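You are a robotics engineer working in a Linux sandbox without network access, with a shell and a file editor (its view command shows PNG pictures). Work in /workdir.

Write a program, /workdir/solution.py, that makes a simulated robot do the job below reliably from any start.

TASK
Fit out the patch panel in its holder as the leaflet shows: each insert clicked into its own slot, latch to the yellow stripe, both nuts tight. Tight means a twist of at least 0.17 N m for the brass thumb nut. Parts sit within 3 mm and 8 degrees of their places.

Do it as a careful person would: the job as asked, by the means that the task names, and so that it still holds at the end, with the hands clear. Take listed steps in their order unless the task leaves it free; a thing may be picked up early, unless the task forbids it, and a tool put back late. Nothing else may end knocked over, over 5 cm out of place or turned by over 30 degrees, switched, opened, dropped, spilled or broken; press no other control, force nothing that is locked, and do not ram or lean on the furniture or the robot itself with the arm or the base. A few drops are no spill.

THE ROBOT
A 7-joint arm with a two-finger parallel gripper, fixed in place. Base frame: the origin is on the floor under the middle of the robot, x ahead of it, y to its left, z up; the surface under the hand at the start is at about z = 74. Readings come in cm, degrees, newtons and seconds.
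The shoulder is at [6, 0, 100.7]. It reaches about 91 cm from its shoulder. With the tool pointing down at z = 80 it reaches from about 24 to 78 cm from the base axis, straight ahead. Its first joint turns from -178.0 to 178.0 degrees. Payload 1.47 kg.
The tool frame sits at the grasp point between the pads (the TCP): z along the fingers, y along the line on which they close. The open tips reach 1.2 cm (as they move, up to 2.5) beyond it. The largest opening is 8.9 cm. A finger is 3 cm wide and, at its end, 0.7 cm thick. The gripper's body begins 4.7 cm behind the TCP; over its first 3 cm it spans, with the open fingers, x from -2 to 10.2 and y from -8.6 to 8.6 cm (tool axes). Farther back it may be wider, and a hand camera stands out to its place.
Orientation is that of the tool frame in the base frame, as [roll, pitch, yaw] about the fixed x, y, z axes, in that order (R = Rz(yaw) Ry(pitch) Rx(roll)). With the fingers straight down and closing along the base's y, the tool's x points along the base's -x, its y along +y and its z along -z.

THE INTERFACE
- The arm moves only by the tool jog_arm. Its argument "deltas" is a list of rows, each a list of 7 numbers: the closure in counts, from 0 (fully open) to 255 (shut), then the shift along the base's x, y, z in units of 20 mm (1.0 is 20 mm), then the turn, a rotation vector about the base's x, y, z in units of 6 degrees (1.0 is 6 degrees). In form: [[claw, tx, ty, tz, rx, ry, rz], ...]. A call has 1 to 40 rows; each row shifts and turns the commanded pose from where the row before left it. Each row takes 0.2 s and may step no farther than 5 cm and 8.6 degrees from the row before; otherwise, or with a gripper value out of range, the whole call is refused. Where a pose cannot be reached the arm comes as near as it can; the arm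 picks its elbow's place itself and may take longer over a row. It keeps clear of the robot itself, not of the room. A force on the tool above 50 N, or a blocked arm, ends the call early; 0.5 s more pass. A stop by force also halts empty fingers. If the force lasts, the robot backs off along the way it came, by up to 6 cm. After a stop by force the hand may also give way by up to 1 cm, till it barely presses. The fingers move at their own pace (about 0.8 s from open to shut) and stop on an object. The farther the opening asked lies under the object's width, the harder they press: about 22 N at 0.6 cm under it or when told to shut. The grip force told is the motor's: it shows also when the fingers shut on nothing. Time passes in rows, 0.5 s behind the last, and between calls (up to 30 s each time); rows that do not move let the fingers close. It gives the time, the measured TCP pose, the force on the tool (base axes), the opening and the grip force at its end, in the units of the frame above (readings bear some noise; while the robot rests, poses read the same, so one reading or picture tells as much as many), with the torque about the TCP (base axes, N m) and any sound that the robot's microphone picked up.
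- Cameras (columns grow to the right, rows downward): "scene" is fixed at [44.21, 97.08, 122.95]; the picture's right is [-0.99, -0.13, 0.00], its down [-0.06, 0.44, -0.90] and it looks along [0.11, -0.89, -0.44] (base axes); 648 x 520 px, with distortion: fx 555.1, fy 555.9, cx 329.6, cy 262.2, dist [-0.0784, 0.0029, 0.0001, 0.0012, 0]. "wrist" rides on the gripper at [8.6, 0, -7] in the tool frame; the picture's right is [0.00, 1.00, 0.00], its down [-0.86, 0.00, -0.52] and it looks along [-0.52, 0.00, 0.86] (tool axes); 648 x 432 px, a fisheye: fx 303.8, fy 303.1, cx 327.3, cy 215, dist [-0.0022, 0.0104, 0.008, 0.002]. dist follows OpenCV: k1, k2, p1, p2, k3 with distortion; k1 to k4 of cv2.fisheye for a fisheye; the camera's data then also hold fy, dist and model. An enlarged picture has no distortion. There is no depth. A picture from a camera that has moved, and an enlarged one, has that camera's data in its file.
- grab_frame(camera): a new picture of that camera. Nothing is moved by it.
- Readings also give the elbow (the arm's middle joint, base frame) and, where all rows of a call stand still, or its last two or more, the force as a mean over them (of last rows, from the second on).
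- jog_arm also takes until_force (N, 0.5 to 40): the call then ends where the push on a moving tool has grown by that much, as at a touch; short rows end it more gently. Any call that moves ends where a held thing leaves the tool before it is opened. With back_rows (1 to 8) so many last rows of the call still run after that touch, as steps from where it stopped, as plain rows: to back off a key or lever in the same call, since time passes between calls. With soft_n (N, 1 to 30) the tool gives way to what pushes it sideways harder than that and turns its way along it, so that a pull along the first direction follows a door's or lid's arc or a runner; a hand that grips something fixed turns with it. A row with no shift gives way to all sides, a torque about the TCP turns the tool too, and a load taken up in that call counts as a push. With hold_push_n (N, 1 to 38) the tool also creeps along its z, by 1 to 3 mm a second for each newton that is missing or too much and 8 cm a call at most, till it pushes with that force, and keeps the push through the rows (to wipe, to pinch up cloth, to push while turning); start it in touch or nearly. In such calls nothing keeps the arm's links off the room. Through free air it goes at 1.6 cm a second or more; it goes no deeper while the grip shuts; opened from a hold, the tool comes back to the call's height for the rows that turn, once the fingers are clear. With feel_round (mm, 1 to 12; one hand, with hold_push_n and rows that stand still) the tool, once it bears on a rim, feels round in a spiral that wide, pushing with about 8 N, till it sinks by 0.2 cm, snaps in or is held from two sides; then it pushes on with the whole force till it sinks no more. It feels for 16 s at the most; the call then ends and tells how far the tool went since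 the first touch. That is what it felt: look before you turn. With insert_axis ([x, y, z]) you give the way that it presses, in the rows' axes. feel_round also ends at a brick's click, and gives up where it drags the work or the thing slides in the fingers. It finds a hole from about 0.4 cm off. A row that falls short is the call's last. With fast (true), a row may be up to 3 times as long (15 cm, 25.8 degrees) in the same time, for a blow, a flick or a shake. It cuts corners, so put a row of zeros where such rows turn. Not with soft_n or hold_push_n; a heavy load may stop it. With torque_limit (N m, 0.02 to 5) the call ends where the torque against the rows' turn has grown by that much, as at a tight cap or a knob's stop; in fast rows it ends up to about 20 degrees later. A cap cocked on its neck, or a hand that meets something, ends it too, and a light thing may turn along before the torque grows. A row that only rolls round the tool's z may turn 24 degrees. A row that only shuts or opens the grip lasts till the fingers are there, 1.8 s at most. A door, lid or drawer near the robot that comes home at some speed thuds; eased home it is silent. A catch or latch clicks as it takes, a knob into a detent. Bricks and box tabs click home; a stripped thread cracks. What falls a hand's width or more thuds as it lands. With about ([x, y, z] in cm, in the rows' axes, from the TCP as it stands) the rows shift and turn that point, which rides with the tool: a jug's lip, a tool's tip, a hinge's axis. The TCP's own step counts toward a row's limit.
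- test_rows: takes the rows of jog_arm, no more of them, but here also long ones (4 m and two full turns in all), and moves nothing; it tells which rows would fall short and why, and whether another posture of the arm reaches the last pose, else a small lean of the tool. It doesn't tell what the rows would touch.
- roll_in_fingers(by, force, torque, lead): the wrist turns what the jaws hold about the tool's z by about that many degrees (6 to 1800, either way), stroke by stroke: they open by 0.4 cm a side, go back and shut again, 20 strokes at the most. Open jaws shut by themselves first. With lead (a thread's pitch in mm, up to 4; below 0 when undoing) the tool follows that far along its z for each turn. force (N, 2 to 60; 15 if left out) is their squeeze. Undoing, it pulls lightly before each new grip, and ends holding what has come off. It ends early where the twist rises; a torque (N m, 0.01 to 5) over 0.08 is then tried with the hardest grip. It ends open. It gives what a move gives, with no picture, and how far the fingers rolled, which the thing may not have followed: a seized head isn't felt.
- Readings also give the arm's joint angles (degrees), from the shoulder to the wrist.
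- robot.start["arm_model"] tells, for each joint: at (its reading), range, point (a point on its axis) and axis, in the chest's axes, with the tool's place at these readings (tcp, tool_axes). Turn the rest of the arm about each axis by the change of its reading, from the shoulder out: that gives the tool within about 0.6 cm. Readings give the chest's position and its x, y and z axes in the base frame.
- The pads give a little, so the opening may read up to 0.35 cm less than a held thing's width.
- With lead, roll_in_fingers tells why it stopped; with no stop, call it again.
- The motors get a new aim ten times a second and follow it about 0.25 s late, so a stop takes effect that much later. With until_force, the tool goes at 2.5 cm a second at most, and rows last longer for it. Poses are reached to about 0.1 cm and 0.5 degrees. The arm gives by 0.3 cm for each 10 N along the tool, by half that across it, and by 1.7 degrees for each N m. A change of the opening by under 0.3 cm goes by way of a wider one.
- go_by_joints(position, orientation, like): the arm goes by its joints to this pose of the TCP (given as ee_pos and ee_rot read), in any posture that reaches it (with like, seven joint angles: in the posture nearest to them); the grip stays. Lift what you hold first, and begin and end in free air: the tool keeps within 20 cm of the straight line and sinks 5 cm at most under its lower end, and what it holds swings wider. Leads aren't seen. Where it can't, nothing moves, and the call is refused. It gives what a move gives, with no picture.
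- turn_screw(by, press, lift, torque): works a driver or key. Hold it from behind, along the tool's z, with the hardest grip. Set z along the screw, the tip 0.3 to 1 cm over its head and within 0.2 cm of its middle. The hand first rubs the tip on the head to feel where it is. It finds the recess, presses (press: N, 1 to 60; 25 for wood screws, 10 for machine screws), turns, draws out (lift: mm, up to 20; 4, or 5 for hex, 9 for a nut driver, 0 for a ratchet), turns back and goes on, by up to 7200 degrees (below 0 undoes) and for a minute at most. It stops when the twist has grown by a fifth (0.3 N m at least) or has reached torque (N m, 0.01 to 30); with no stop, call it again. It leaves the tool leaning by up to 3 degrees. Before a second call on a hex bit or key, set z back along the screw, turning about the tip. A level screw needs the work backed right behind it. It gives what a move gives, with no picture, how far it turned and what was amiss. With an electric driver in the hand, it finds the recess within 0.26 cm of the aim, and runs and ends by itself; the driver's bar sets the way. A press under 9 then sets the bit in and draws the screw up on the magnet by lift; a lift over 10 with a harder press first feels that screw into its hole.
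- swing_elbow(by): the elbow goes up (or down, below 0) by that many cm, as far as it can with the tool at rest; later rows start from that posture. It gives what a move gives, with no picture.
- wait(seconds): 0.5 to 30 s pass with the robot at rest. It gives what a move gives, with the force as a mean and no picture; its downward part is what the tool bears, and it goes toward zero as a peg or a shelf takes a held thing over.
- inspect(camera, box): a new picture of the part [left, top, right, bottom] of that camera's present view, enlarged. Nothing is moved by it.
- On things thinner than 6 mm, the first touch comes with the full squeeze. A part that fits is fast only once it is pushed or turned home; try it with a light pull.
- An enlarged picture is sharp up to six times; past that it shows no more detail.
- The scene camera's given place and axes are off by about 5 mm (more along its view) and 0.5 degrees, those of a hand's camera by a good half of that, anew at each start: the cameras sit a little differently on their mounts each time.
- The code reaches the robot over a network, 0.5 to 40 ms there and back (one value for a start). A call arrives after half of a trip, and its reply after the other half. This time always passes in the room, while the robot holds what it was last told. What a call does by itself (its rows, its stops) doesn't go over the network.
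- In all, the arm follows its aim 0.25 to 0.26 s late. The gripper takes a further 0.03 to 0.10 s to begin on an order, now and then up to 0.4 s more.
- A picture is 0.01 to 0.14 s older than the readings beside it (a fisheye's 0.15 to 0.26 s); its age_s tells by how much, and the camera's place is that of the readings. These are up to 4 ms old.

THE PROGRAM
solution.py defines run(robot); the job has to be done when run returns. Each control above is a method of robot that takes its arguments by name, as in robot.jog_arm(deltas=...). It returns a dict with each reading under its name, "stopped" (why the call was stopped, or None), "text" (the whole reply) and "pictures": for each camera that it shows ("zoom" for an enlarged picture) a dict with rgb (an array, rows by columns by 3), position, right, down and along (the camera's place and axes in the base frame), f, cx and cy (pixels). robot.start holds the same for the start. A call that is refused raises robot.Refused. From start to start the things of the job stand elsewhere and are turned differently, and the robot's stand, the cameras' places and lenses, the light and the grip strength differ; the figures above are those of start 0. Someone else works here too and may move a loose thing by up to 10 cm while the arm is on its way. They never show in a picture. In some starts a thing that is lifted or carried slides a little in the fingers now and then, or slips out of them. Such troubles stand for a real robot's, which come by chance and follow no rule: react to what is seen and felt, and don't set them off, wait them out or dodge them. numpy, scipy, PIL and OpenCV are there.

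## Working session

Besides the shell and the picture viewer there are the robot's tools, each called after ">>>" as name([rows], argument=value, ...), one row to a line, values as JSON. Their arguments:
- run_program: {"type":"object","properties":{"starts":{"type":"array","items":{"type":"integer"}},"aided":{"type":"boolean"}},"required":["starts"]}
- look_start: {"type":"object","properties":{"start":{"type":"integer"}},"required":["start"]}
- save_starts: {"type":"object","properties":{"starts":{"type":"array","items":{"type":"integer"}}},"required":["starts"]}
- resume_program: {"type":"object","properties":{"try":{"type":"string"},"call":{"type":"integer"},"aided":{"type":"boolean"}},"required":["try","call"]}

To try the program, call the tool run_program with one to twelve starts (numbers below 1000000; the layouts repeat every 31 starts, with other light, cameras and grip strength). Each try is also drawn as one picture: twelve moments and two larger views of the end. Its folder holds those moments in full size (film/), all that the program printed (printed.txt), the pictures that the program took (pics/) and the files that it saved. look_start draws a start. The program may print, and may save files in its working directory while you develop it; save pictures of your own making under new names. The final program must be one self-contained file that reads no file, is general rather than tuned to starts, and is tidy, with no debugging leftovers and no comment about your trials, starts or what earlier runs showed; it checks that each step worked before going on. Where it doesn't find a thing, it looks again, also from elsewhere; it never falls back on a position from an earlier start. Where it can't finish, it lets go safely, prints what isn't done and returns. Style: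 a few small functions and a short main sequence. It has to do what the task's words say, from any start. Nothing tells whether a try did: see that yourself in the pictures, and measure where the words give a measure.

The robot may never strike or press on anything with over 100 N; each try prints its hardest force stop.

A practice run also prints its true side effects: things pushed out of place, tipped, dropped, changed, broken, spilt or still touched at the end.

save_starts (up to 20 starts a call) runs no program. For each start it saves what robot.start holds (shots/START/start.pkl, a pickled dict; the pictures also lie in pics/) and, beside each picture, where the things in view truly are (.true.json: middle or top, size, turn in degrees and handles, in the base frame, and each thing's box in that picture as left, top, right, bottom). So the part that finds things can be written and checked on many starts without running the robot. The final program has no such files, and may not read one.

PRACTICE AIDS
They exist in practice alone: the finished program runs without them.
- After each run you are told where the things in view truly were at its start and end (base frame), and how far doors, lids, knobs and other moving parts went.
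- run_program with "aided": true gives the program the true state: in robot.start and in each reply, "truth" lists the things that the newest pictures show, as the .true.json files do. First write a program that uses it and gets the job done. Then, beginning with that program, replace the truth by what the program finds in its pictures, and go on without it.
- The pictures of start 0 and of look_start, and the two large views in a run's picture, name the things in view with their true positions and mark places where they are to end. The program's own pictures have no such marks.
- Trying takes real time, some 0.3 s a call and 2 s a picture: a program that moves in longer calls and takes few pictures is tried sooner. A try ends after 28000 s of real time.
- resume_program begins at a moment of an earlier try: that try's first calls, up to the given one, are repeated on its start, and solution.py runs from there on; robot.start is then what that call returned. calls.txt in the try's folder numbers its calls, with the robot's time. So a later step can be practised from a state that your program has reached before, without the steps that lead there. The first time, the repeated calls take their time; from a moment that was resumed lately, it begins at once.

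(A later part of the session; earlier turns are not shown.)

>>> run_program(starts=[2007,2008,2009,2010,2011,2012,2013,2014])

```text
start 2007: the program ran to its end; ended at 680 s after 429 calls; force stops 0; side effects: none; picture: runs/040_start2007/film.png
truly, at the start (base frame, cm): cable bar middle [45.0, 21.7, 74.5], turned 85.0 degrees; long spacer middle [50.6, 13.6, 75.8], turned -108.0 degrees; long spacer middle [55.7, -0.6, 75.8], turned 126.0 degrees; blue keystone jack middle [70.5, 23.9, 75.6], turned -132.0 degrees; yellow keystone jack middle [51.6, 28.9, 75.6], turned -82.0 degrees; blank insert middle [71.2, 9.5, 75.2], turned 150.0 degrees; red keystone jack middle [71.0, 32.5, 75.6], turned -26.0 degrees; green keystone jack middle [59.6, -1.0, 75.6], turned -93.0 degrees; white keystone jack middle [37.9, 3.2, 75.6], turned -146.0 degrees; blank insert middle [47.0, 37.1, 75.2], turned 95.0 degrees; orange keystone jack middle [49.8, 22.8, 75.6], turned 96.0 degrees; brass thumb nut middle [49.1, 45.0, 74.7], turned -80.0 degrees; brass thumb nut middle [56.3, 5.8, 74.7], turned -180.0 degrees
truly, at the end (base frame, cm): cable bar middle [62.5, 21.1, 80.3], turned 90.0 degrees; long spacer middle [62.5, 9.7, 78.0], turned -102.0 degrees; long spacer middle [62.5, 32.3, 78.0], turned 134.0 degrees; blue keystone jack middle [62.5, 29.8, 77.0], turned -89.0 degrees; yellow keystone jack middle [62.6, 27.3, 77.0], turned -90.0 degrees; blank insert middle [62.6, 14.8, 76.6], turned -90.0 degrees; red keystone jack middle [62.6, 22.3, 77.0], turned -90.0 degrees; green keystone jack middle [62.6, 19.8, 77.0], turned -90.0 degrees; white keystone jack middle [62.6, 17.3, 77.0], turned -90.0 degrees; blank insert middle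 [62.6, 24.8, 76.6], turned -89.0 degrees; orange keystone jack middle [62.6, 12.3, 77.0], turned -90.0 degrees; brass thumb nut middle [62.4, 32.4, 81.5], turned -118.0 degrees; brass thumb nut middle [62.6, 9.8, 81.5], turned -121.0 degrees; patch panel middle [62.5, 21.1, 78.6], turned -90.0 degrees; patch panel leaflet middle [86.3, 24.8, 87.3], turned -89.0 degrees; first orange patch plug latch middle [65.5, -17.7, 75.0], turned to -0.0 degrees (shut 0.0, open 8.0)
truly, parts that move: first orange patch plug latch turns from 0 (shut) to 8 (open) degrees: -0 at the start, -0 to -0 on the way, -0 at the end; second orange patch plug latch turns from 0 (shut) to 8 (open) degrees: -0 at the start, -0 to -0 on the way, -0 at the end

start 2008: the program ran to its end; ended at 1004 s after 577 calls; force stops 0; side effects: none; picture: runs/040_start2008/film.png
truly, at the start (base frame, cm): cable bar middle [37.9, 33.9, 74.5], turned -142.0 degrees; long spacer middle [63.2, 40.6, 75.8], turned 35.0 degrees; long spacer middle [56.0, 18.7, 75.8], turned -20.0 degrees; blue keystone jack middle [75.1, 0.3, 75.6], turned 71.0 degrees; yellow keystone jack middle [55.4, 10.3, 75.6], turned -54.0 degrees; blank insert middle [48.5, -7.6, 75.2], turned 6.0 degrees; red keystone jack middle [64.9, 48.6, 75.6], turned 91.0 degrees; green keystone jack middle [50.6, 20.9, 75.6], turned -129.0 degrees; white keystone jack middle [50.8, 1.9, 75.6], turned -86.0 degrees; blank insert middle [44.1, 20.0, 75.2], turned 99.0 degrees; orange keystone jack middle [71.7, 6.9, 75.6], turned -113.0 degrees; brass thumb nut middle [67.7, 40.8, 74.7], turned -67.0 degrees; brass thumb nut middle [66.4, 2.6, 74.7], turned 61.0 degrees; patch panel middle [62.5, 21.0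, 78.6], turned -90.0 degrees
truly, at the end (base frame, cm): cable bar middle [62.5, 21.1, 80.3], turned 90.0 degrees; long spacer middle [62.6, 9.7, 78.0], turned 32.0 degrees; long spacer middle [62.6, 32.4, 78.0], turned -27.0 degrees; blue keystone jack middle [62.6, 29.8, 77.0], turned -90.0 degrees; yellow keystone jack middle [62.6, 27.3, 77.0], turned -90.0 degrees; blank insert middle [62.6, 24.8, 76.6], turned -90.0 degrees; red keystone jack middle [62.6, 22.3, 77.0], turned -90.0 degrees; green keystone jack middle [62.6, 19.8, 77.0], turned -90.0 degrees; white keystone jack middle [62.6, 17.3, 77.0], turned -89.0 degrees; blank insert middle [62.6, 14.8, 76.6], turned -90.0 degrees; orange keystone jack middle [62.6, 12.3, 77.0], turned -90.0 degrees; brass thumb nut middle [62.5, 9.8, 81.5], turned -36.0 degrees; brass thumb nut middle [62.5, 32.4, 81.5], turned -130.0 degrees; patch panel middle [62.5, 21.1, 78.6], turned -90.0 degrees; patch panel leaflet middle [87.3, 26.2, 87.3], turned -84.0 degrees; first orange patch plug latch middle [65.5, -17.7, 75.0], turned to -0.0 degrees (shut 0.0, open 8.0)
truly, parts that move: first orange patch plug latch turns from 0 (shut) to 8 (open) degrees: -0 at the start, -0 to -0 on the way, -0 at the end; second orange patch plug latch turns from 0 (shut) to 8 (open) degrees: -0 at the start, -0 to -0 on the way, -0 at the end
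blank: the fingers are empty
blank: the fingers are empty
blank: the fingers are empty

start 2009: the program ran to its end; ended at 814 s after 496 calls; force stops 0; side effects: none; picture: runs/040_start2009/film.png
truly, at the start (base frame, cm): cable bar middle [64.1, 9.8, 74.5], turned -87.0 degrees; long spacer middle [78.6, 39.8, 75.8], turned -102.0 degrees; long spacer middle [76.3, -9.1, 75.8], turned 163.0 degrees; blue keystone jack middle [59.7, 38.2, 75.6], turned -104.0 degrees; yellow keystone jack middle [48.9, 33.8, 75.6], turned 17.0 degrees; blank insert middle [58.3, 15.8, 75.2], turned -57.0 degrees; red keystone jack middle [65.9, 40.4, 75.6], turned 30.0 degrees; green keystone jack middle [80.9, 13.1, 75.6], turned 151.0 degrees; white keystone jack middle [80.3, -2.1, 75.6], turned 156.0 degrees; blank insert middle [53.7, 11.7, 75.2], turned 8.0 degrees; orange keystone jack middle [82.4, 42.5, 75.6], turned 0.0 degrees; brass thumb nut middle [64.2, 35.2, 74.7], turned -99.0 degrees; brass thumb nut middle [64.9, -14.3, 74.7], turned -172.0 degrees
truly, at the end (base frame, cm): cable bar middle [72.5, 16.0, 80.3], turned -90.0 degrees; long spacer middle [72.4, 4.8, 78.0], turned 156.0 degrees; long spacer middle [72.5, 27.3, 78.0], turned -156.0 degrees; blue keystone jack middle [72.6, 24.8, 77.0], turned -90.0 degrees; yellow keystone jack middle [72.6, 22.3, 77.0], turned -91.0 degrees; blank insert middle [72.6, 19.8, 76.6], turned -90.0 degrees; red keystone jack middle [72.6, 17.3, 77.0], turned -90.0 degrees; green keystone jack middle [72.6, 14.8, 77.0], turned -91.0 degrees; white keystone jack middle [72.6, 12.3, 77.0], turned -90.0 degrees; blank insert middle [72.6, 9.8, 76.6], turned -90.0 degrees; orange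 keystone jack middle [72.5, 7.3, 77.0], turned -90.0 degrees; brass thumb nut middle [72.4, 4.7, 81.5], turned -176.0 degrees; brass thumb nut middle [72.6, 27.3, 81.5], turned 17.0 degrees; patch panel middle [72.5, 16.0, 78.6], turned -90.0 degrees; patch panel leaflet middle [94.8, 10.0, 87.3], turned -89.0 degrees; first orange patch plug latch middle [75.5, -22.7, 75.0], turned to -0.0 degrees (shut 0.0, open 8.0)
truly, parts that move: first orange patch plug latch turns from 0 (shut) to 8 (open) degrees: -0 at the start, -0 to -0 on the way, -0 at the end

start 2010: the program ran to its end; ended at 695 s after 447 calls; force stops 0; side effects: none; picture: runs/040_start2010/film.png
truly, at the start (base frame, cm): cable bar middle [47.7, 5.2, 74.5], turned -18.0 degrees; long spacer middle [76.2, 5.3, 75.8], turned 46.0 degrees; long spacer middle [51.8, -11.5, 75.8], turned -147.0 degrees; blue keystone jack middle [49.6, -2.8, 75.6], turned -85.0 degrees; yellow keystone jack middle [65.1, 20.5, 75.6], turned -110.0 degrees; blank insert middle [55.9, -26.9, 75.2], turned 52.0 degrees; red keystone jack middle [76.8, 12.5, 75.6], turned 12.0 degrees; green keystone jack middle [58.7, -11.1, 75.6], turned 97.0 degrees; white keystone jack middle [61.1, -18.3, 75.6], turned -142.0 degrees; blank insert middle [63.1, 30.9, 75.2], turned 16.0 degrees; orange keystone jack middle [55.4, -2.7, 75.6], turned 153.0 degrees; brass thumb nut middle [51.6, 25.2, 74.7], turned 134.0 degrees; brass thumb nut middle [66.2, -22.0, 74.7], turned 104.0 degrees; patch panel middle [67.5, 1.0, 78.6], turned -90.0 degrees
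truly, at the end (base frame, cm): cable bar middle [67.4, 1.0, 80.3], turned -90.0 degrees; long spacer middle [67.5, -10.2, 78.0], turned 47.0 degrees; long spacer middle [67.5, 12.4, 78.0], turned -127.0 degrees; blue keystone jack middle [67.5, 9.8, 77.0], turned -90.0 degrees; yellow keystone jack middle [67.5, 7.3, 77.0], turned -90.0 degrees; blank insert middle [67.5, 4.8, 76.6], turned -89.0 degrees; red keystone jack middle [67.5, 2.3, 77.0], turned -90.0 degrees; green keystone jack middle [67.5, -0.2, 77.0], turned -89.0 degrees; white keystone jack middle [67.5, -2.7, 77.0], turned -90.0 degrees; blank insert middle [67.5, -5.2, 76.6], turned -90.0 degrees; orange keystone jack middle [67.5, -7.7, 77.0], turned -90.0 degrees; brass thumb nut middle [67.5, -10.3, 81.5], turned 53.0 degrees; brass thumb nut middle [67.4, 12.3, 81.5], turned -69.0 degrees; patch panel middle [67.4, 1.0, 78.6], turned -90.0 degrees; patch panel leaflet middle [91.3, -2.9, 87.3], turned -88.0 degrees; first orange patch plug latch middle [70.5, -37.7, 75.0], turned to -0.0 degrees (shut 0.0, open 8.0)
truly, parts that move: first orange patch plug latch turns from 0 (shut) to 8 (open) degrees: -0 at the start, -0 to -0 on the way, -0 at the end

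start 2011: the program ran to its end; ended at 1091 s after 560 calls; force stops 0; side effects: none; picture: runs/040_start2011/film.png
truly, at the start (base frame, cm): cable bar middle [52.9, 29.0, 74.5], turned -90.0 degrees; long spacer middle [56.6, 31.5, 75.8], turned -96.0 degrees; long spacer middle [50.2, 8.3, 75.8], turned 64.0 degrees; blue keystone jack middle [80.0, 0.6, 75.6], turned -174.0 degrees; yellow keystone jack middle [48.9, 29.5, 75.6], turned 119.0 degrees; blank insert middle [54.6, 9.4, 75.2], turned -115.0 degrees; red keystone jack middle [44.4, 57.7, 75.6], turned -127.0 degrees; green keystone jack middle [67.2, 0.3, 75.6], turned 36.0 degrees; white keystone jack middle [70.0, 21.5, 75.6], turned -107.0 degrees; blank insert middle [64.2, 51.1, 75.2], turned -149.0 degrees; orange keystone jack middle [56.4, 43.8, 75.6], turned 169.0 degrees; brass thumb nut middle [47.9, 45.6, 74.7], turned -66.0 degrees; brass thumb nut middle [38.6, 12.4, 74.7], turned -45.0 degrees
truly, at the end (base frame, cm): cable bar middle [62.4, 31.0, 80.3], turned -90.0 degrees; long spacer middle [62.6, 42.3, 78.0], turned -100.0 degrees; long spacer middle [62.4, 19.6, 78.0], turned 86.0 degrees; blue keystone jack middle [62.6, 39.7, 77.0], turned -91.0 degrees; yellow keystone jack middle [62.6, 37.2, 77.0], turned -89.0 degrees; blank insert middle [62.6, 34.7, 76.6], turned -90.0 degrees; red keystone jack middle [62.6, 32.2, 77.0], turned -91.0 degrees; green keystone jack middle [62.6, 29.7, 77.0], turned -90.0 degrees; white keystone jack middle [62.6, 27.2, 77.0], turned -90.0 degrees; blank insert middle [62.5, 24.7, 76.6], turned -90.0 degrees; orange keystone jack middle [62.5, 22.2, 77.0], turned -90.0 degrees; brass thumb nut middle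 [62.5, 42.3, 81.5], turned -113.0 degrees; brass thumb nut middle [62.4, 19.7, 81.5], turned -90.0 degrees; patch panel middle [62.5, 31.0, 78.6], turned -90.0 degrees; patch panel leaflet middle [87.0, 32.5, 87.3], turned -96.0 degrees; first orange patch plug latch middle [65.5, -7.7, 75.0], turned to -0.0 degrees (shut 0.0, open 8.0)
truly, parts that move: first orange patch plug latch turns from 0 (shut) to 8 (open) degrees: -0 at the start, -0 to -0 on the way, -0 at the end; second orange patch plug latch turns from 0 (shut) to 8 (open) degrees: -0 at the start, -0 to -0 on the way, -0 at the end
blue jack: the fingers are empty
white jack: the fingers are empty

start 2012: the program ran to its end; ended at 678 s after 421 calls; force stops 0; side effects: none; picture: runs/040_start2012/film.png
truly, at the start (base frame, cm): cable bar middle [47.8, 8.3, 74.5], turned -1.0 degrees; long spacer middle [54.8, 33.1, 75.8], turned -98.0 degrees; long spacer middle [53.6, -12.0, 75.8], turned -91.0 degrees; blue keystone jack middle [42.4, 2.7, 75.6], turned 76.0 degrees; yellow keystone jack middle [60.4, 13.0, 75.6], turned -89.0 degrees; blank insert middle [71.5, -23.5, 75.2], turned 112.0 degrees; red keystone jack middle [42.6, 20.4, 75.6], turned 156.0 degrees; green keystone jack middle [70.5, -9.7, 75.6], turned -128.0 degrees; white keystone jack middle [53.0, 15.0, 75.6], turned 134.0 degrees; blank insert middle [66.3, 29.1, 75.2], turned 77.0 degrees; orange keystone jack middle [56.0, 25.4, 75.6], turned 13.0 degrees; brass thumb nut middle [50.2, 39.9, 74.7], turned -167.0 degrees; brass thumb nut middle [59.5, -6.7, 74.7], turned -150.0 degrees; red t-shirt middle [52.0, 63.0, 77.3]
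truly, at the end (base frame, cm): cable bar middle [67.4, 11.0, 80.3], turned -90.0 degrees; long spacer middle [67.5, -0.3, 78.0], turned -101.0 degrees; long spacer middle [67.5, 22.2, 78.0], turned -67.0 degrees; blue keystone jack middle [67.6, 19.7, 77.0], turned -92.0 degrees; yellow keystone jack middle [67.6, 17.2, 77.0], turned -90.0 degrees; blank insert middle [67.5, 4.7, 76.6], turned -90.0 degrees; red keystone jack middle [67.6, 12.2, 77.0], turned -90.0 degrees; green keystone jack middle [67.6, 9.7, 77.0], turned -91.0 degrees; white keystone jack middle [67.5, 7.2, 77.0], turned -90.0 degrees; blank insert middle [67.6, 14.7, 76.6], turned -90.0 degrees; orange keystone jack middle [67.5, 2.2, 77.0], turned -91.0 degrees; brass thumb nut middle [67.5, 22.3, 81.5], turned -51.0 degrees; brass thumb nut middle [67.4, -0.3, 81.5], turned 153.0 degrees; patch panel middle [67.5, 11.0, 78.6], turned -90.0 degrees; patch panel leaflet middle [88.4, 13.1, 87.3], turned -81.0 degrees; first orange patch plug latch middle [70.5, -27.7, 75.0], turned to -0.0 degrees (shut 0.0, open 8.0)
truly, parts that move: first orange patch plug latch turns from 0 (shut) to 8 (open) degrees: -0 at the start, -0 to -0 on the way, -0 at the end
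white jack: the fingers are empty

start 2013: the program ran to its end; ended at 740 s after 464 calls; force stops 0; side effects: none; picture: runs/040_start2013/film.png
truly, at the start (base frame, cm): cable bar middle [58.9, 1.8, 74.5], turned -92.0 degrees; long spacer middle [52.2, 37.6, 75.8], turned -64.0 degrees; long spacer middle [75.7, 6.2, 75.8], turned -168.0 degrees; blue keystone jack middle [73.4, -11.2, 75.6], turned 100.0 degrees; yellow keystone jack middle [65.5, 31.0, 75.6], turned 121.0 degrees; blank insert middle [78.8, -18.6, 75.2], turned 160.0 degrees; red keystone jack middle [42.4, 21.4, 75.6], turned -73.0 degrees; green keystone jack middle [45.5, -11.0, 75.6], turned 27.0 degrees; white keystone jack middle [54.8, -4.1, 75.6], turned 72.0 degrees; blank insert middle [73.9, 39.5, 75.2], turned -87.0 degrees; orange keystone jack middle [62.2, 34.9, 75.6], turned 103.0 degrees; brass thumb nut middle [57.5, 29.4, 74.7], turned -177.0 degrees; brass thumb nut middle [55.5, 24.0, 74.7], turned 104.0 degrees; orange patch lead middle [59.5, -32.3, 74.3]; first orange patch plug middle [69.1, -27.7, 74.5], turned -90.0 degrees; second orange patch plug middle [69.1, -36.9, 74.5], turned -90.0 degrees
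truly, at the end (base frame, cm): cable bar middle [67.5, 10.9, 80.3], turned -90.0 degrees; long spacer middle [67.5, 22.3, 78.0], turned -109.0 degrees; long spacer middle [67.5, -0.4, 78.0], turned -148.0 degrees; blue keystone jack middle [67.6, 19.7, 77.0], turned -90.0 degrees; yellow keystone jack middle [67.6, 17.2, 77.0], turned -90.0 degrees; blank insert middle [67.6, 4.7, 76.6], turned -90.0 degrees; red keystone jack middle [67.6, 12.2, 77.0], turned -91.0 degrees; green keystone jack middle [67.6, 9.7, 77.0], turned -90.0 degrees; white keystone jack middle [67.6, 7.2, 77.0], turned -90.0 degrees; blank insert middle [67.6, 14.7, 76.6], turned -90.0 degrees; orange keystone jack middle [67.6, 2.2, 77.0], turned -90.0 degrees; brass thumb nut middle [67.6, 22.2, 81.5], turned 137.0 degrees; brass thumb nut middle [67.5, -0.4, 81.5], turned 40.0 degrees; patch panel middle [67.5, 10.9, 78.6], turned -90.0 degrees; patch panel leaflet middle [91.4, 15.7, 87.3], turned -94.0 degrees; first orange patch plug latch middle [70.5, -27.7, 75.0], turned to -0.0 degrees (shut 0.0, open 8.0)
truly, parts that move: first orange patch plug latch turns from 0 (shut) to 8 (open) degrees: -0 at the start, -0 to -0 on the way, -0 at the end

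start 2014: the program ran to its end; ended at 910 s after 538 calls; force stops 0; side effects: none; picture: runs/040_start2014/film.png
truly, at the start (base frame, cm): cable bar middle [51.4, 18.3, 74.5], turned -89.0 degrees; long spacer middle [47.7, 24.8, 75.8], turned -39.0 degrees; long spacer middle [45.5, -0.8, 75.8], turned 120.0 degrees; blue keystone jack middle [48.0, 35.3, 75.6], turned -91.0 degrees; yellow keystone jack middle [43.6, 25.7, 75.6], turned 137.0 degrees; blank insert middle [64.7, -7.8, 75.2], turned -91.0 degrees; red keystone jack middle [64.5, 46.7, 75.6], turned 39.0 degrees; green keystone jack middle [55.9, 20.4, 75.6], turned -9.0 degrees; white keystone jack middle [47.3, 18.5, 75.6], turned 86.0 degrees; blank insert middle [70.8, 38.9, 75.2], turned 95.0 degrees; orange keystone jack middle [42.9, 38.3, 75.6], turned -100.0 degrees; brass thumb nut middle [47.7, 46.1, 74.7], turned 28.0 degrees; brass thumb nut middle [65.7, -2.9, 74.7], turned 66.0 degrees; patch panel middle [62.5, 21.0, 78.6], turned -90.0 degrees
truly, at the end (base frame, cm): cable bar middle [62.5, 21.1, 80.3], turned -90.0 degrees; long spacer middle [62.5, 32.3, 78.0], turned -51.0 degrees; long spacer middle [62.4, 9.8, 78.0], turned 157.0 degrees; blue keystone jack middle [62.6, 29.8, 77.0], turned -90.0 degrees; yellow keystone jack middle [62.6, 27.3, 77.0], turned -90.0 degrees; blank insert middle [62.6, 24.8, 76.6], turned -90.0 degrees; red keystone jack middle [62.6, 22.3, 77.0], turned -90.0 degrees; green keystone jack middle [62.6, 19.8, 77.0], turned -90.0 degrees; white keystone jack middle [62.6, 17.3, 77.0], turned -90.0 degrees; blank insert middle [62.6, 14.8, 76.6], turned -90.0 degrees; orange keystone jack middle [62.6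, 12.3, 77.0], turned -90.0 degrees; brass thumb nut middle [62.5, 32.3, 81.5], turned 169.0 degrees; brass thumb nut middle [62.5, 9.7, 81.5], turned 12.0 degrees; patch panel middle [62.5, 21.0, 78.6], turned -90.0 degrees; patch panel leaflet middle [87.9, 20.9, 87.3], turned -100.0 degrees; first orange patch plug latch middle [65.5, -17.7, 75.0], turned to -0.0 degrees (shut 0.0, open 8.0)
truly, parts that move: first orange patch plug latch turns from 0 (shut) to 8 (open) degrees: -0 at the start, -0 to -0 on the way, -0 at the end
yellow jack: the fingers are empty
blank: the fingers are empty
```

View /workdir/runs/040_start2008/film.png

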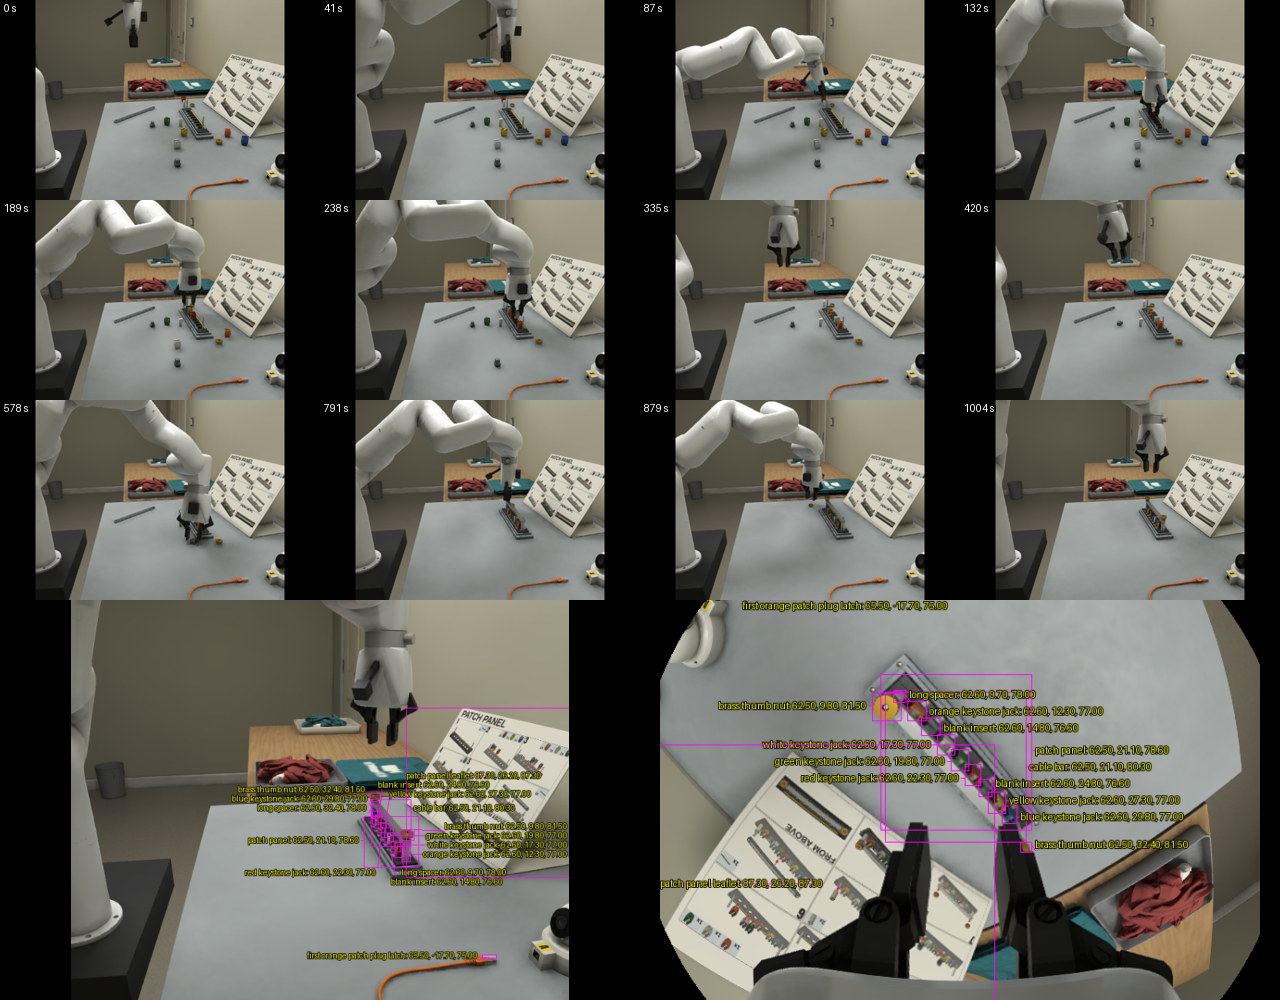

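```bash
cd /workdir; cp solution.py tmp/final_040.py; ls runs/040_start2008/film; md5sum solution.py
```

```text
00_0s.png
01_41s.png
02_87s.png
03_132s.png
04_189s.png
05_238s.png
06_335s.png
07_420s.png
08_578s.png
09_791s.png
10_879s.png
11_1004s.png
0cd4ebc441eb0ee40e109a86738dff8c  solution.py
```

>>> run_program(starts=[2015,2016,2017,2018,2019,2020,2021,2022])

```text
start 2015: the program ran to its end; ended at 1155 s after 606 calls; force stops 0; side effects: none; picture: runs/041_start2015/film.png
truly, at the start (base frame, cm): cable bar middle [54.6, 26.7, 74.5], turned -87.0 degrees; long spacer middle [47.8, 20.0, 75.8], turned -70.0 degrees; long spacer middle [51.9, -4.2, 75.8], turned 163.0 degrees; blue keystone jack middle [49.9, -0.3, 75.6], turned 156.0 degrees; yellow keystone jack middle [69.9, 44.3, 75.6], turned 150.0 degrees; blank insert middle [69.9, 30.5, 75.2], turned -165.0 degrees; red keystone jack middle [47.5, 24.0, 75.6], turned -62.0 degrees; green keystone jack middle [59.1, 5.3, 75.6], turned -117.0 degrees; white keystone jack middle [37.5, 11.7, 75.6], turned -146.0 degrees; blank insert middle [48.0, 15.0, 75.2], turned 69.0 degrees; orange keystone jack middle [39.1, 37.1, 75.6], turned 160.0 degrees; brass thumb nut middle [51.4, 45.5, 74.7], turned -92.0 degrees; brass thumb nut middle [70.9, 1.7, 74.7], turned 163.0 degrees; patch panel middle [62.5, 21.0, 78.6], turned -90.0 degrees
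truly, at the end (base frame, cm): cable bar middle [62.5, 21.0, 80.3], turned -90.0 degrees; long spacer middle [62.5, 9.8, 78.0], turned -72.0 degrees; long spacer middle [62.5, 32.4, 78.0], turned -178.0 degrees; blue keystone jack middle [62.6, 29.8, 77.0], turned -90.0 degrees; yellow keystone jack middle [62.6, 27.3, 77.0], turned -90.0 degrees; blank insert middle [62.5, 14.8, 76.6], turned -90.0 degrees; red keystone jack middle [62.6, 22.3, 77.0], turned -90.0 degrees; green keystone jack middle [62.6, 19.8, 77.0], turned -90.0 degrees; white keystone jack middle [62.6, 17.3, 77.0], turned -91.0 degrees; blank insert middle [62.6, 24.8, 76.6], turned -90.0 degrees; orange keystone jack middle [62.5, 12.3, 77.0], turned -90.0 degrees; brass thumb nut middle [47.8, -103.8, 74.9], turned 93.0 degrees; brass thumb nut middle [62.5, 32.3, 81.5], turned 172.0 degrees; first bench bullet lead socket middle [73.7, -27.5, 75.0], turned -90.0 degrees; second orange patch plug latch middle [65.5, -26.9, 75.0], turned to -0.0 degrees (shut 0.0, open 8.0); second bench bullet lead socket middle [73.7, -33.0, 75.0], turned -90.0 degrees
truly, parts that move: first orange patch plug latch turns from 0 (shut) to 8 (open) degrees: -0 at the start, -0 to -0 on the way, -0 at the end; second orange patch plug latch turns from 0 (shut) to 8 (open) degrees: -0 at the start, -0 to -0 on the way, -0 at the end; first white patch plug latch turns from 0 (shut) to 8 (open) degrees: -0 at the start, -0 to -0 on the way, -0 at the end
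nut: the fingers are empty
nut: the nut is nowhere to be seen
nut: the nut is nowhere to be seen
nut: the fingers touched something beside the nut
nut: the fingers touched something beside the nut
nut: the fingers touched something beside the nut
nut: the fingers touched something beside the nut
nut: the fingers touched something beside the nut
Stopped: the nut could not be fitted.
Not done: nut.

start 2016: the program ran to its end; ended at 1226 s after 661 calls; force stops 0; side effects: none; picture: runs/041_start2016/film.png
truly, at the start (base frame, cm): cable bar middle [53.7, 15.7, 74.5], turned 9.0 degrees; long spacer middle [57.1, 37.0, 75.8], turned -138.0 degrees; long spacer middle [64.0, -7.2, 75.8], turned -107.0 degrees; blue keystone jack middle [80.4, 22.1, 75.6], turned 165.0 degrees; yellow keystone jack middle [50.5, 6.3, 75.6], turned -64.0 degrees; blank insert middle [80.0, 14.5, 75.2], turned -41.0 degrees; red keystone jack middle [76.9, 37.1, 75.6], turned 110.0 degrees; green keystone jack middle [65.0, 3.5, 75.6], turned 117.0 degrees; white keystone jack middle [80.5, 8.4, 75.6], turned 161.0 degrees; blank insert middle [64.5, 24.7, 75.2], turned -94.0 degrees; orange keystone jack middle [62.7, 9.1, 75.6], turned 30.0 degrees; brass thumb nut middle [66.5, 32.5, 74.7], turned -169.0 degrees; brass thumb nut middle [82.0, -6.3, 74.7], turned 70.0 degrees; patch panel middle [72.5, 11.0, 78.6], turned -90.0 degrees
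truly, at the end (base frame, cm): cable bar middle [72.6, 11.0, 80.3], turned -90.0 degrees; long spacer middle [72.5, -0.4, 78.0], turned 163.0 degrees; long spacer middle [72.5, 22.3, 78.0], turned -101.0 degrees; blue keystone jack middle [72.6, 19.7, 77.0], turned -90.0 degrees; yellow keystone jack middle [72.6, 17.2, 77.0], turned -90.0 degrees; blank insert middle [72.6, 4.7, 76.6], turned -90.0 degrees; red keystone jack middle [72.6, 12.2, 77.0], turned -90.0 degrees; green keystone jack middle [72.6, 9.7, 77.0], turned -90.0 degrees; white keystone jack middle [72.6, 7.2, 77.0], turned -90.0 degrees; blank insert middle [72.6, 14.7, 76.6], turned -91.0 degrees; orange keystone jack middle [72.6, 2.2, 77.0], turned -90.0 degrees; brass thumb nut middle [72.5, 22.3, 81.5], turned -33.0 degrees; brass thumb nut middle [72.5, -0.3, 81.5], turned 116.0 degrees; patch panel middle [72.5, 11.0, 78.6], turned -90.0 degrees; patch panel leaflet middle [96.8, 14.3, 87.3], turned -87.0 degrees; first orange patch plug latch middle [75.5, -27.7, 75.0], turned to -0.0 degrees (shut 0.0, open 8.0)
truly, parts that move: first orange patch plug latch turns from 0 (shut) to 8 (open) degrees: -0 at the start, -0 to -0 on the way, -0 at the end
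blue jack: the fingers are empty
orange jack: the fingers are empty
green jack: no green jack is seen standing on the table
spacer: the fingers are empty

start 2017: the program ran to its end; ended at 656 s after 392 calls; force stops 0; side effects: none; picture: runs/041_start2017/film.png
truly, at the start (base frame, cm): cable bar middle [59.6, 10.1, 74.5], turned 100.0 degrees; long spacer middle [73.8, 15.4, 75.8], turned 20.0 degrees; long spacer middle [67.5, -17.7, 75.8], turned -35.0 degrees; blue keystone jack middle [55.9, -9.7, 75.6], turned 94.0 degrees; yellow keystone jack middle [53.4, 35.6, 75.6], turned -81.0 degrees; blank insert middle [76.5, 3.3, 75.2], turned 155.0 degrees; red keystone jack middle [59.1, -14.2, 75.6], turned -110.0 degrees; green keystone jack middle [61.8, -18.5, 75.6], turned -88.0 degrees; white keystone jack middle [70.7, -8.5, 75.6], turned -124.0 degrees; blank insert middle [80.3, 36.6, 75.2], turned -138.0 degrees; orange keystone jack middle [59.5, -4.9, 75.6], turned -11.0 degrees; brass thumb nut middle [59.5, 38.7, 74.7], turned 63.0 degrees; brass thumb nut middle [69.5, -13.0, 74.7], turned -93.0 degrees; patch panel middle [67.5, 11.0, 78.6], turned -90.0 degrees; red t-shirt middle [51.9, 63.0, 77.3]; grey washing basket middle [53.0, 62.4, 76.0], turned -90.0 degrees
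truly, at the end (base frame, cm): cable bar middle [67.5, 11.0, 80.3], turned 90.0 degrees; long spacer middle [67.6, 22.4, 78.0], turned 15.0 degrees; long spacer middle [67.5, -0.3, 78.0], turned 12.0 degrees; blue keystone jack middle [67.6, 19.8, 77.0], turned -90.0 degrees; yellow keystone jack middle [67.6, 17.3, 77.0], turned -90.0 degrees; blank insert middle [67.6, 14.8, 76.6], turned -90.0 degrees; red keystone jack middle [67.6, 12.3, 77.0], turned -91.0 degrees; green keystone jack middle [67.6, 9.8, 77.0], turned -90.0 degrees; white keystone jack middle [67.6, 7.3, 77.0], turned -90.0 degrees; blank insert middle [67.6, 4.8, 76.6], turned -90.0 degrees; orange keystone jack middle [67.6, 2.3, 77.0], turned -90.0 degrees; brass thumb nut middle [67.5, 22.4, 81.5], turned 16.0 degrees; brass thumb nut middle [67.5, -0.2, 81.5], turned -133.0 degrees; patch panel middle [67.5, 11.1, 78.6], turned -90.0 degrees; patch panel leaflet middle [92.8, 10.9, 87.3], turned -99.0 degrees; first orange patch plug latch middle [70.5, -27.7, 75.0], turned to -0.0 degrees (shut 0.0, open 8.0)
truly, parts that move: first orange patch plug latch turns from 0 (shut) to 8 (open) degrees: -0 at the start, -0 to -0 on the way, -0 at the end

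start 2018: the program ran to its end; ended at 734 s after 455 calls; force stops 0; side effects: none; picture: runs/041_start2018/film.png
truly, at the start (base frame, cm): cable bar middle [60.8, 16.8, 74.5], turned -88.0 degrees; long spacer middle [74.0, 23.1, 75.8], turned 161.0 degrees; long spacer middle [63.0, -10.1, 75.8], turned -79.0 degrees; blue keystone jack middle [48.1, 5.5, 75.6], turned 148.0 degrees; yellow keystone jack middle [56.2, 19.5, 75.6], turned 55.0 degrees; blank insert middle [78.2, -19.9, 75.2], turned -24.0 degrees; red keystone jack middle [53.6, 38.6, 75.6], turned -106.0 degrees; green keystone jack middle [41.9, 2.6, 75.6], turned -81.0 degrees; white keystone jack middle [72.0, 6.7, 75.6], turned -14.0 degrees; blank insert middle [73.6, 11.6, 75.2], turned 113.0 degrees; orange keystone jack middle [53.0, 13.8, 75.6], turned -156.0 degrees; brass thumb nut middle [53.6, 30.7, 74.7], turned -42.0 degrees; brass thumb nut middle [62.3, -17.3, 74.7], turned -150.0 degrees; patch panel middle [67.5, 11.0, 78.6], turned -90.0 degrees
truly, at the end (base frame, cm): cable bar middle [67.5, 11.1, 80.3], turned -90.0 degrees; long spacer middle [67.5, -0.2, 78.0], turned 68.0 degrees; long spacer middle [67.6, 22.4, 78.0], turned -65.0 degrees; blue keystone jack middle [67.6, 19.8, 77.0], turned -90.0 degrees; yellow keystone jack middle [67.6, 17.3, 77.0], turned -91.0 degrees; blank insert middle [67.6, 4.8, 76.6], turned -91.0 degrees; red keystone jack middle [67.6, 12.3, 77.0], turned -90.0 degrees; green keystone jack middle [67.6, 9.8, 77.0], turned -90.0 degrees; white keystone jack middle [67.6, 7.3, 77.0], turned -90.0 degrees; blank insert middle [67.6, 14.8, 76.6], turned -91.0 degrees; orange keystone jack middle [67.6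, 2.3, 77.0], turned -90.0 degrees; brass thumb nut middle [67.5, -0.3, 81.5], turned -125.0 degrees; brass thumb nut middle [67.5, 22.3, 81.5], turned 32.0 degrees; patch panel middle [67.5, 11.0, 78.6], turned -90.0 degrees; patch panel leaflet middle [90.8, 8.8, 87.3], turned -77.0 degrees; first orange patch plug latch middle [70.5, -27.7, 75.0], turned to -0.0 degrees (shut 0.0, open 8.0)
truly, parts that move: first orange patch plug latch turns from 0 (shut) to 8 (open) degrees: -0 at the start, -0 to -0 on the way, -0 at the end

start 2019: the program ran to its end; ended at 789 s after 448 calls; force stops 0; side effects: none; picture: runs/041_start2019/film.png
truly, at the start (base frame, cm): cable bar middle [56.8, -27.4, 74.5], turned -127.0 degrees; long spacer middle [81.7, -23.7, 75.8], turned 153.0 degrees; long spacer middle [46.5, -22.9, 75.8], turned -178.0 degrees; blue keystone jack middle [72.7, -29.4, 75.6], turned 155.0 degrees; yellow keystone jack middle [70.5, -35.8, 75.6], turned 96.0 degrees; blank insert middle [53.3, -22.4, 75.2], turned 25.0 degrees; red keystone jack middle [77.6, -13.6, 75.6], turned -120.0 degrees; green keystone jack middle [49.7, -50.7, 75.6], turned 105.0 degrees; white keystone jack middle [46.0, -56.4, 75.6], turned -176.0 degrees; blank insert middle [59.1, -14.0, 75.2], turned 70.0 degrees; orange keystone jack middle [49.4, -12.3, 75.6], turned 111.0 degrees; brass thumb nut middle [67.0, -4.9, 74.7], turned -118.0 degrees; brass thumb nut middle [35.5, -21.5, 74.7], turned -2.0 degrees
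truly, at the end (base frame, cm): cable bar middle [66.2, -29.4, 80.3], turned -135.0 degrees; long spacer middle [58.2, -37.3, 78.0], turned 14.0 degrees; long spacer middle [74.2, -21.4, 78.0], turned -180.0 degrees; blue keystone jack middle [72.4, -23.2, 77.0], turned -135.0 degrees; yellow keystone jack middle [70.6, -25.0, 77.0], turned -135.0 degrees; blank insert middle [68.9, -26.7, 76.6], turned -135.0 degrees; red keystone jack middle [67.1, -28.5, 77.0], turned -135.0 degrees; green keystone jack middle [65.3, -30.3, 77.0], turned -135.0 degrees; white keystone jack middle [63.5, -32.0, 77.0], turned -135.0 degrees; blank insert middle [61.8, -33.8, 76.6], turned -136.0 degrees; orange keystone jack middle [60.0, -35.5, 77.0], turned -135.0 degrees; brass thumb nut middle [58.1, -37.3, 81.5], turned 147.0 degrees; brass thumb nut middle [74.2, -21.4, 81.5], turned 171.0 degrees; patch panel middle [66.1, -29.3, 78.6], turned -135.0 degrees; patch panel leaflet middle [79.9, -50.5, 87.3], turned -145.0 degrees; first orange patch plug latch middle [40.8, -58.8, 75.0], turned to -0.0 degrees (shut 0.0, open 8.0)
truly, parts that move: first orange patch plug latch turns from 0 (shut) to 8 (open) degrees: -0 at the start, -0 to -0 on the way, -0 at the end

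start 2020: the program crashed; ended at 232 s after 131 calls; force stops 0; side effects: none; picture: runs/041_start2020/film.png
truly, at the start (base frame, cm): cable bar middle [57.2, 14.0, 74.5], turned -90.0 degrees; long spacer middle [51.9, 24.6, 75.8], turned 96.0 degrees; long spacer middle [61.6, 11.1, 75.8], turned -104.0 degrees; blue keystone jack middle [69.1, -6.3, 75.6], turned -16.0 degrees; yellow keystone jack middle [75.4, 22.7, 75.6], turned 4.0 degrees; blank insert middle [60.7, 31.6, 75.2], turned 18.0 degrees; red keystone jack middle [60.6, -1.0, 75.6], turned 13.0 degrees; green keystone jack middle [75.0, -5.5, 75.6], turned -58.0 degrees; white keystone jack middle [72.5, -0.8, 75.6], turned -72.0 degrees; blank insert middle [55.7, 33.1, 75.2], turned 111.0 degrees; orange keystone jack middle [44.7, 12.9, 75.6], turned 143.0 degrees; brass thumb nut middle [65.3, 38.2, 74.7], turned 63.0 degrees; brass thumb nut middle [64.6, -5.9, 74.7], turned 113.0 degrees; orange patch lead middle [59.5, -27.3, 74.3]; first orange patch plug middle [69.1, -22.7, 74.5], turned -90.0 degrees; first orange patch plug latch middle [70.5, -22.7, 75.0], turned to -0.0 degrees (shut 0.0, open 8.0)
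truly, at the end (base frame, cm): cable bar middle [57.2, 14.0, 74.5], turned -90.0 degrees; long spacer middle [51.9, 24.6, 75.8], turned 96.0 degrees; long spacer middle [61.6, 11.1, 75.8], turned -104.0 degrees; blue keystone jack middle [67.6, 24.8, 77.0], turned -91.0 degrees; yellow keystone jack middle [67.6, 22.3, 77.0], turned -90.0 degrees; blank insert middle [60.7, 31.6, 75.2], turned 18.0 degrees; red keystone jack middle [67.6, 17.3, 77.0], turned -90.0 degrees; green keystone jack middle [75.0, -5.5, 75.6], turned -58.0 degrees; white keystone jack middle [72.5, -0.8, 75.6], turned -72.0 degrees; blank insert middle [55.7, 33.1, 75.2], turned 111.0 degrees; orange keystone jack middle [67.6, 7.3, 77.0], turned -90.0 degrees; brass thumb nut middle [65.3, 38.2, 74.7], turned 63.0 degrees; brass thumb nut middle [64.6, -5.9, 74.7], turned 113.0 degrees; patch panel middle [67.5, 16.1, 78.6], turned -90.0 degrees; first orange patch plug latch middle [70.5, -22.7, 75.0], turned to -0.0 degrees (shut 0.0, open 8.0); patch panel leaflet middle [88.8, 16.0, 87.3], turned -90.0 degrees
truly, parts that move: first orange patch plug latch turns from 0 (shut) to 8 (open) degrees: -0 at the start, -0 to -0 on the way, -0 at the end
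Traceback (most recent call last):
  File "solution.py", line 1694, in run
    if persist(cell, *step):
       ~~~~~~~^^^^^^^^^^^^^
  File "solution.py", line 1681, in persist
    return fit_part(cell, name, x, z)
  File "solution.py", line 1445, in fit_part
    fetch(cell, name)
    ~~~~~^^^^^^^^^^^^
  File "solution.py", line 1313, in fetch
    before, part = part, look_closely(cell, part, grasp)
                         ~~~~~~~~~~~~^^^^^^^^^^^^^^^^^^^
  File "solution.py", line 1178, in look_closely
    seen = [new for new in cell.update(view) if new.name == part.name]
                           ~~~~~~~~~~~^^^^^^
  File "solution.py", line 967, in update
    found = finder.parts(hidden, expected)
  File "solution.py", line 551, in parts
    part = self.explain(pixel)
  File "solution.py", line 508, in explain
    return self.latch_side(best) if best and best.kind in INSERT else best
           ~~~~~~~~~~~~~~~^^^^^^
  File "solution.py", line 523, in latch_side
    lead = ends(part.pose) / ends(turned)
                             ~~~~^^^^^^^^
  File "solution.py", line 517, in ends
    across = self.across(sample(self.tensor, pixels + steps * normals), normals)
                         ~~~~~~^^^^^^^^^^^^^^^^^^^^^^^^^^^^^^^^^^^^^^^
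  File "solution.py", line 107, in sample
    values = cv2.remap(image, grid, None, cv2.INTER_LINEAR, borderMode=cv2.BORDER_REPLICATE)
cv2.error: OpenCV(4.12.0) /io/opencv/modules/imgproc/src/imgwarp.cpp:1703: error: (-215:Assertion failed) !_map1.empty() in function 'remap'

start 2021: the program ran to its end; ended at 754 s after 459 calls; force stops 0; side effects: none; picture: runs/041_start2021/film.png
truly, at the start (base frame, cm): cable bar middle [19.0, 58.5, 74.5], turned 0.0 degrees; long spacer middle [-8.8, 64.1, 75.8], turned -71.0 degrees; long spacer middle [21.6, 55.0, 75.8], turned 117.0 degrees; blue keystone jack middle [15.9, 51.6, 75.6], turned 12.0 degrees; yellow keystone jack middle [-8.3, 70.0, 75.6], turned -99.0 degrees; blank insert middle [42.7, 61.0, 75.2], turned 88.0 degrees; red keystone jack middle [4.0, 47.9, 75.6], turned 25.0 degrees; green keystone jack middle [50.0, 59.6, 75.6], turned -95.0 degrees; white keystone jack middle [18.2, 45.1, 75.6], turned 49.0 degrees; blank insert middle [-1.0, 77.1, 75.2], turned -139.0 degrees; orange keystone jack middle [16.0, 62.1, 75.6], turned -31.0 degrees; brass thumb nut middle [28.7, 54.1, 74.7], turned -129.0 degrees; brass thumb nut middle [38.2, 67.9, 74.7], turned 100.0 degrees
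truly, at the end (base frame, cm): cable bar middle [19.0, 67.5, 80.3], turned 0.0 degrees; long spacer middle [30.3, 67.5, 78.0], turned -87.0 degrees; long spacer middle [7.6, 67.6, 78.0], turned 118.0 degrees; blue keystone jack middle [10.2, 67.6, 77.0], turned 0.0 degrees; yellow keystone jack middle [12.7, 67.6, 77.0], turned 0.0 degrees; blank insert middle [15.2, 67.6, 76.6], turned 0.0 degrees; red keystone jack middle [17.7, 67.6, 77.0], turned 0.0 degrees; green keystone jack middle [20.2, 67.6, 77.0], turned 0.0 degrees; white keystone jack middle [22.7, 67.6, 77.0], turned 0.0 degrees; blank insert middle [25.2, 67.6, 76.6], turned 0.0 degrees; orange keystone jack middle [27.7, 67.5, 77.0], turned 0.0 degrees; brass thumb nut middle [7.7, 67.6, 81.5], turned -136.0 degrees; brass thumb nut middle [30.3, 67.4, 81.5], turned 142.0 degrees; patch panel middle [19.0, 67.5, 78.6], turned 0.0 degrees; patch panel leaflet middle [29.2, 89.7, 87.3], turned -2.0 degrees
truly, parts that move: first orange patch plug latch turns from 0 (shut) to 8 (open) degrees: -0 at the start, -0 to -0 on the way, -0 at the end

start 2022: the program ran to its end; ended at 640 s after 417 calls; force stops 0; side effects: none; picture: runs/041_start2022/film.png
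truly, at the start (base frame, cm): cable bar middle [50.7, 61.3, 74.5], turned -2.0 degrees; long spacer middle [49.9, 40.6, 75.8], turned 111.0 degrees; long spacer middle [55.1, 3.7, 75.8], turned 67.0 degrees; blue keystone jack middle [46.6, 23.7, 75.6], turned -126.0 degrees; yellow keystone jack middle [51.8, 51.0, 75.6], turned -93.0 degrees; blank insert middle [51.3, 9.7, 75.2], turned 85.0 degrees; red keystone jack middle [40.5, 28.8, 75.6], turned 167.0 degrees; green keystone jack middle [69.7, 5.4, 75.6], turned 78.0 degrees; white keystone jack middle [63.4, 1.3, 75.6], turned 41.0 degrees; blank insert middle [47.7, 35.2, 75.2], turned 104.0 degrees; orange keystone jack middle [43.6, 52.6, 75.6], turned -150.0 degrees; brass thumb nut middle [55.1, 28.2, 74.7], turned -66.0 degrees; brass thumb nut middle [62.3, 11.2, 74.7], turned 82.0 degrees; patch panel middle [62.5, 31.0, 78.6], turned -90.0 degrees
truly, at the end (base frame, cm): cable bar middle [62.5, 30.9, 80.3], turned -90.0 degrees; long spacer middle [62.5, 42.2, 78.0], turned 80.0 degrees; long spacer middle [62.5, 19.7, 78.0], turned 112.0 degrees; blue keystone jack middle [62.6, 39.7, 77.0], turned -90.0 degrees; yellow keystone jack middle [62.6, 37.2, 77.0], turned -90.0 degrees; blank insert middle [62.5, 24.7, 76.6], turned -90.0 degrees; red keystone jack middle [62.5, 32.2, 77.0], turned -90.0 degrees; green keystone jack middle [62.5, 29.7, 77.0], turned -90.0 degrees; white keystone jack middle [62.5, 27.2, 77.0], turned -90.0 degrees; blank insert middle [62.5, 34.7, 76.6], turned -90.0 degrees; orange keystone jack middle [62.5, 22.2, 77.0], turned -90.0 degrees; brass thumb nut middle [62.5, 42.3, 81.5], turned -24.0 degrees; brass thumb nut middle [62.4, 19.7, 81.5], turned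 37.0 degrees; patch panel middle [62.5, 31.0, 78.6], turned -90.0 degrees; patch panel leaflet middle [86.5, 29.7, 87.3], turned -95.0 degrees; first orange patch plug latch middle [65.5, -7.7, 75.0], turned to -0.0 degrees (shut 0.0, open 8.0)
truly, parts that move: first orange patch plug latch turns from 0 (shut) to 8 (open) degrees: -0 at the start, -0 to -0 on the way, -0 at the end
```

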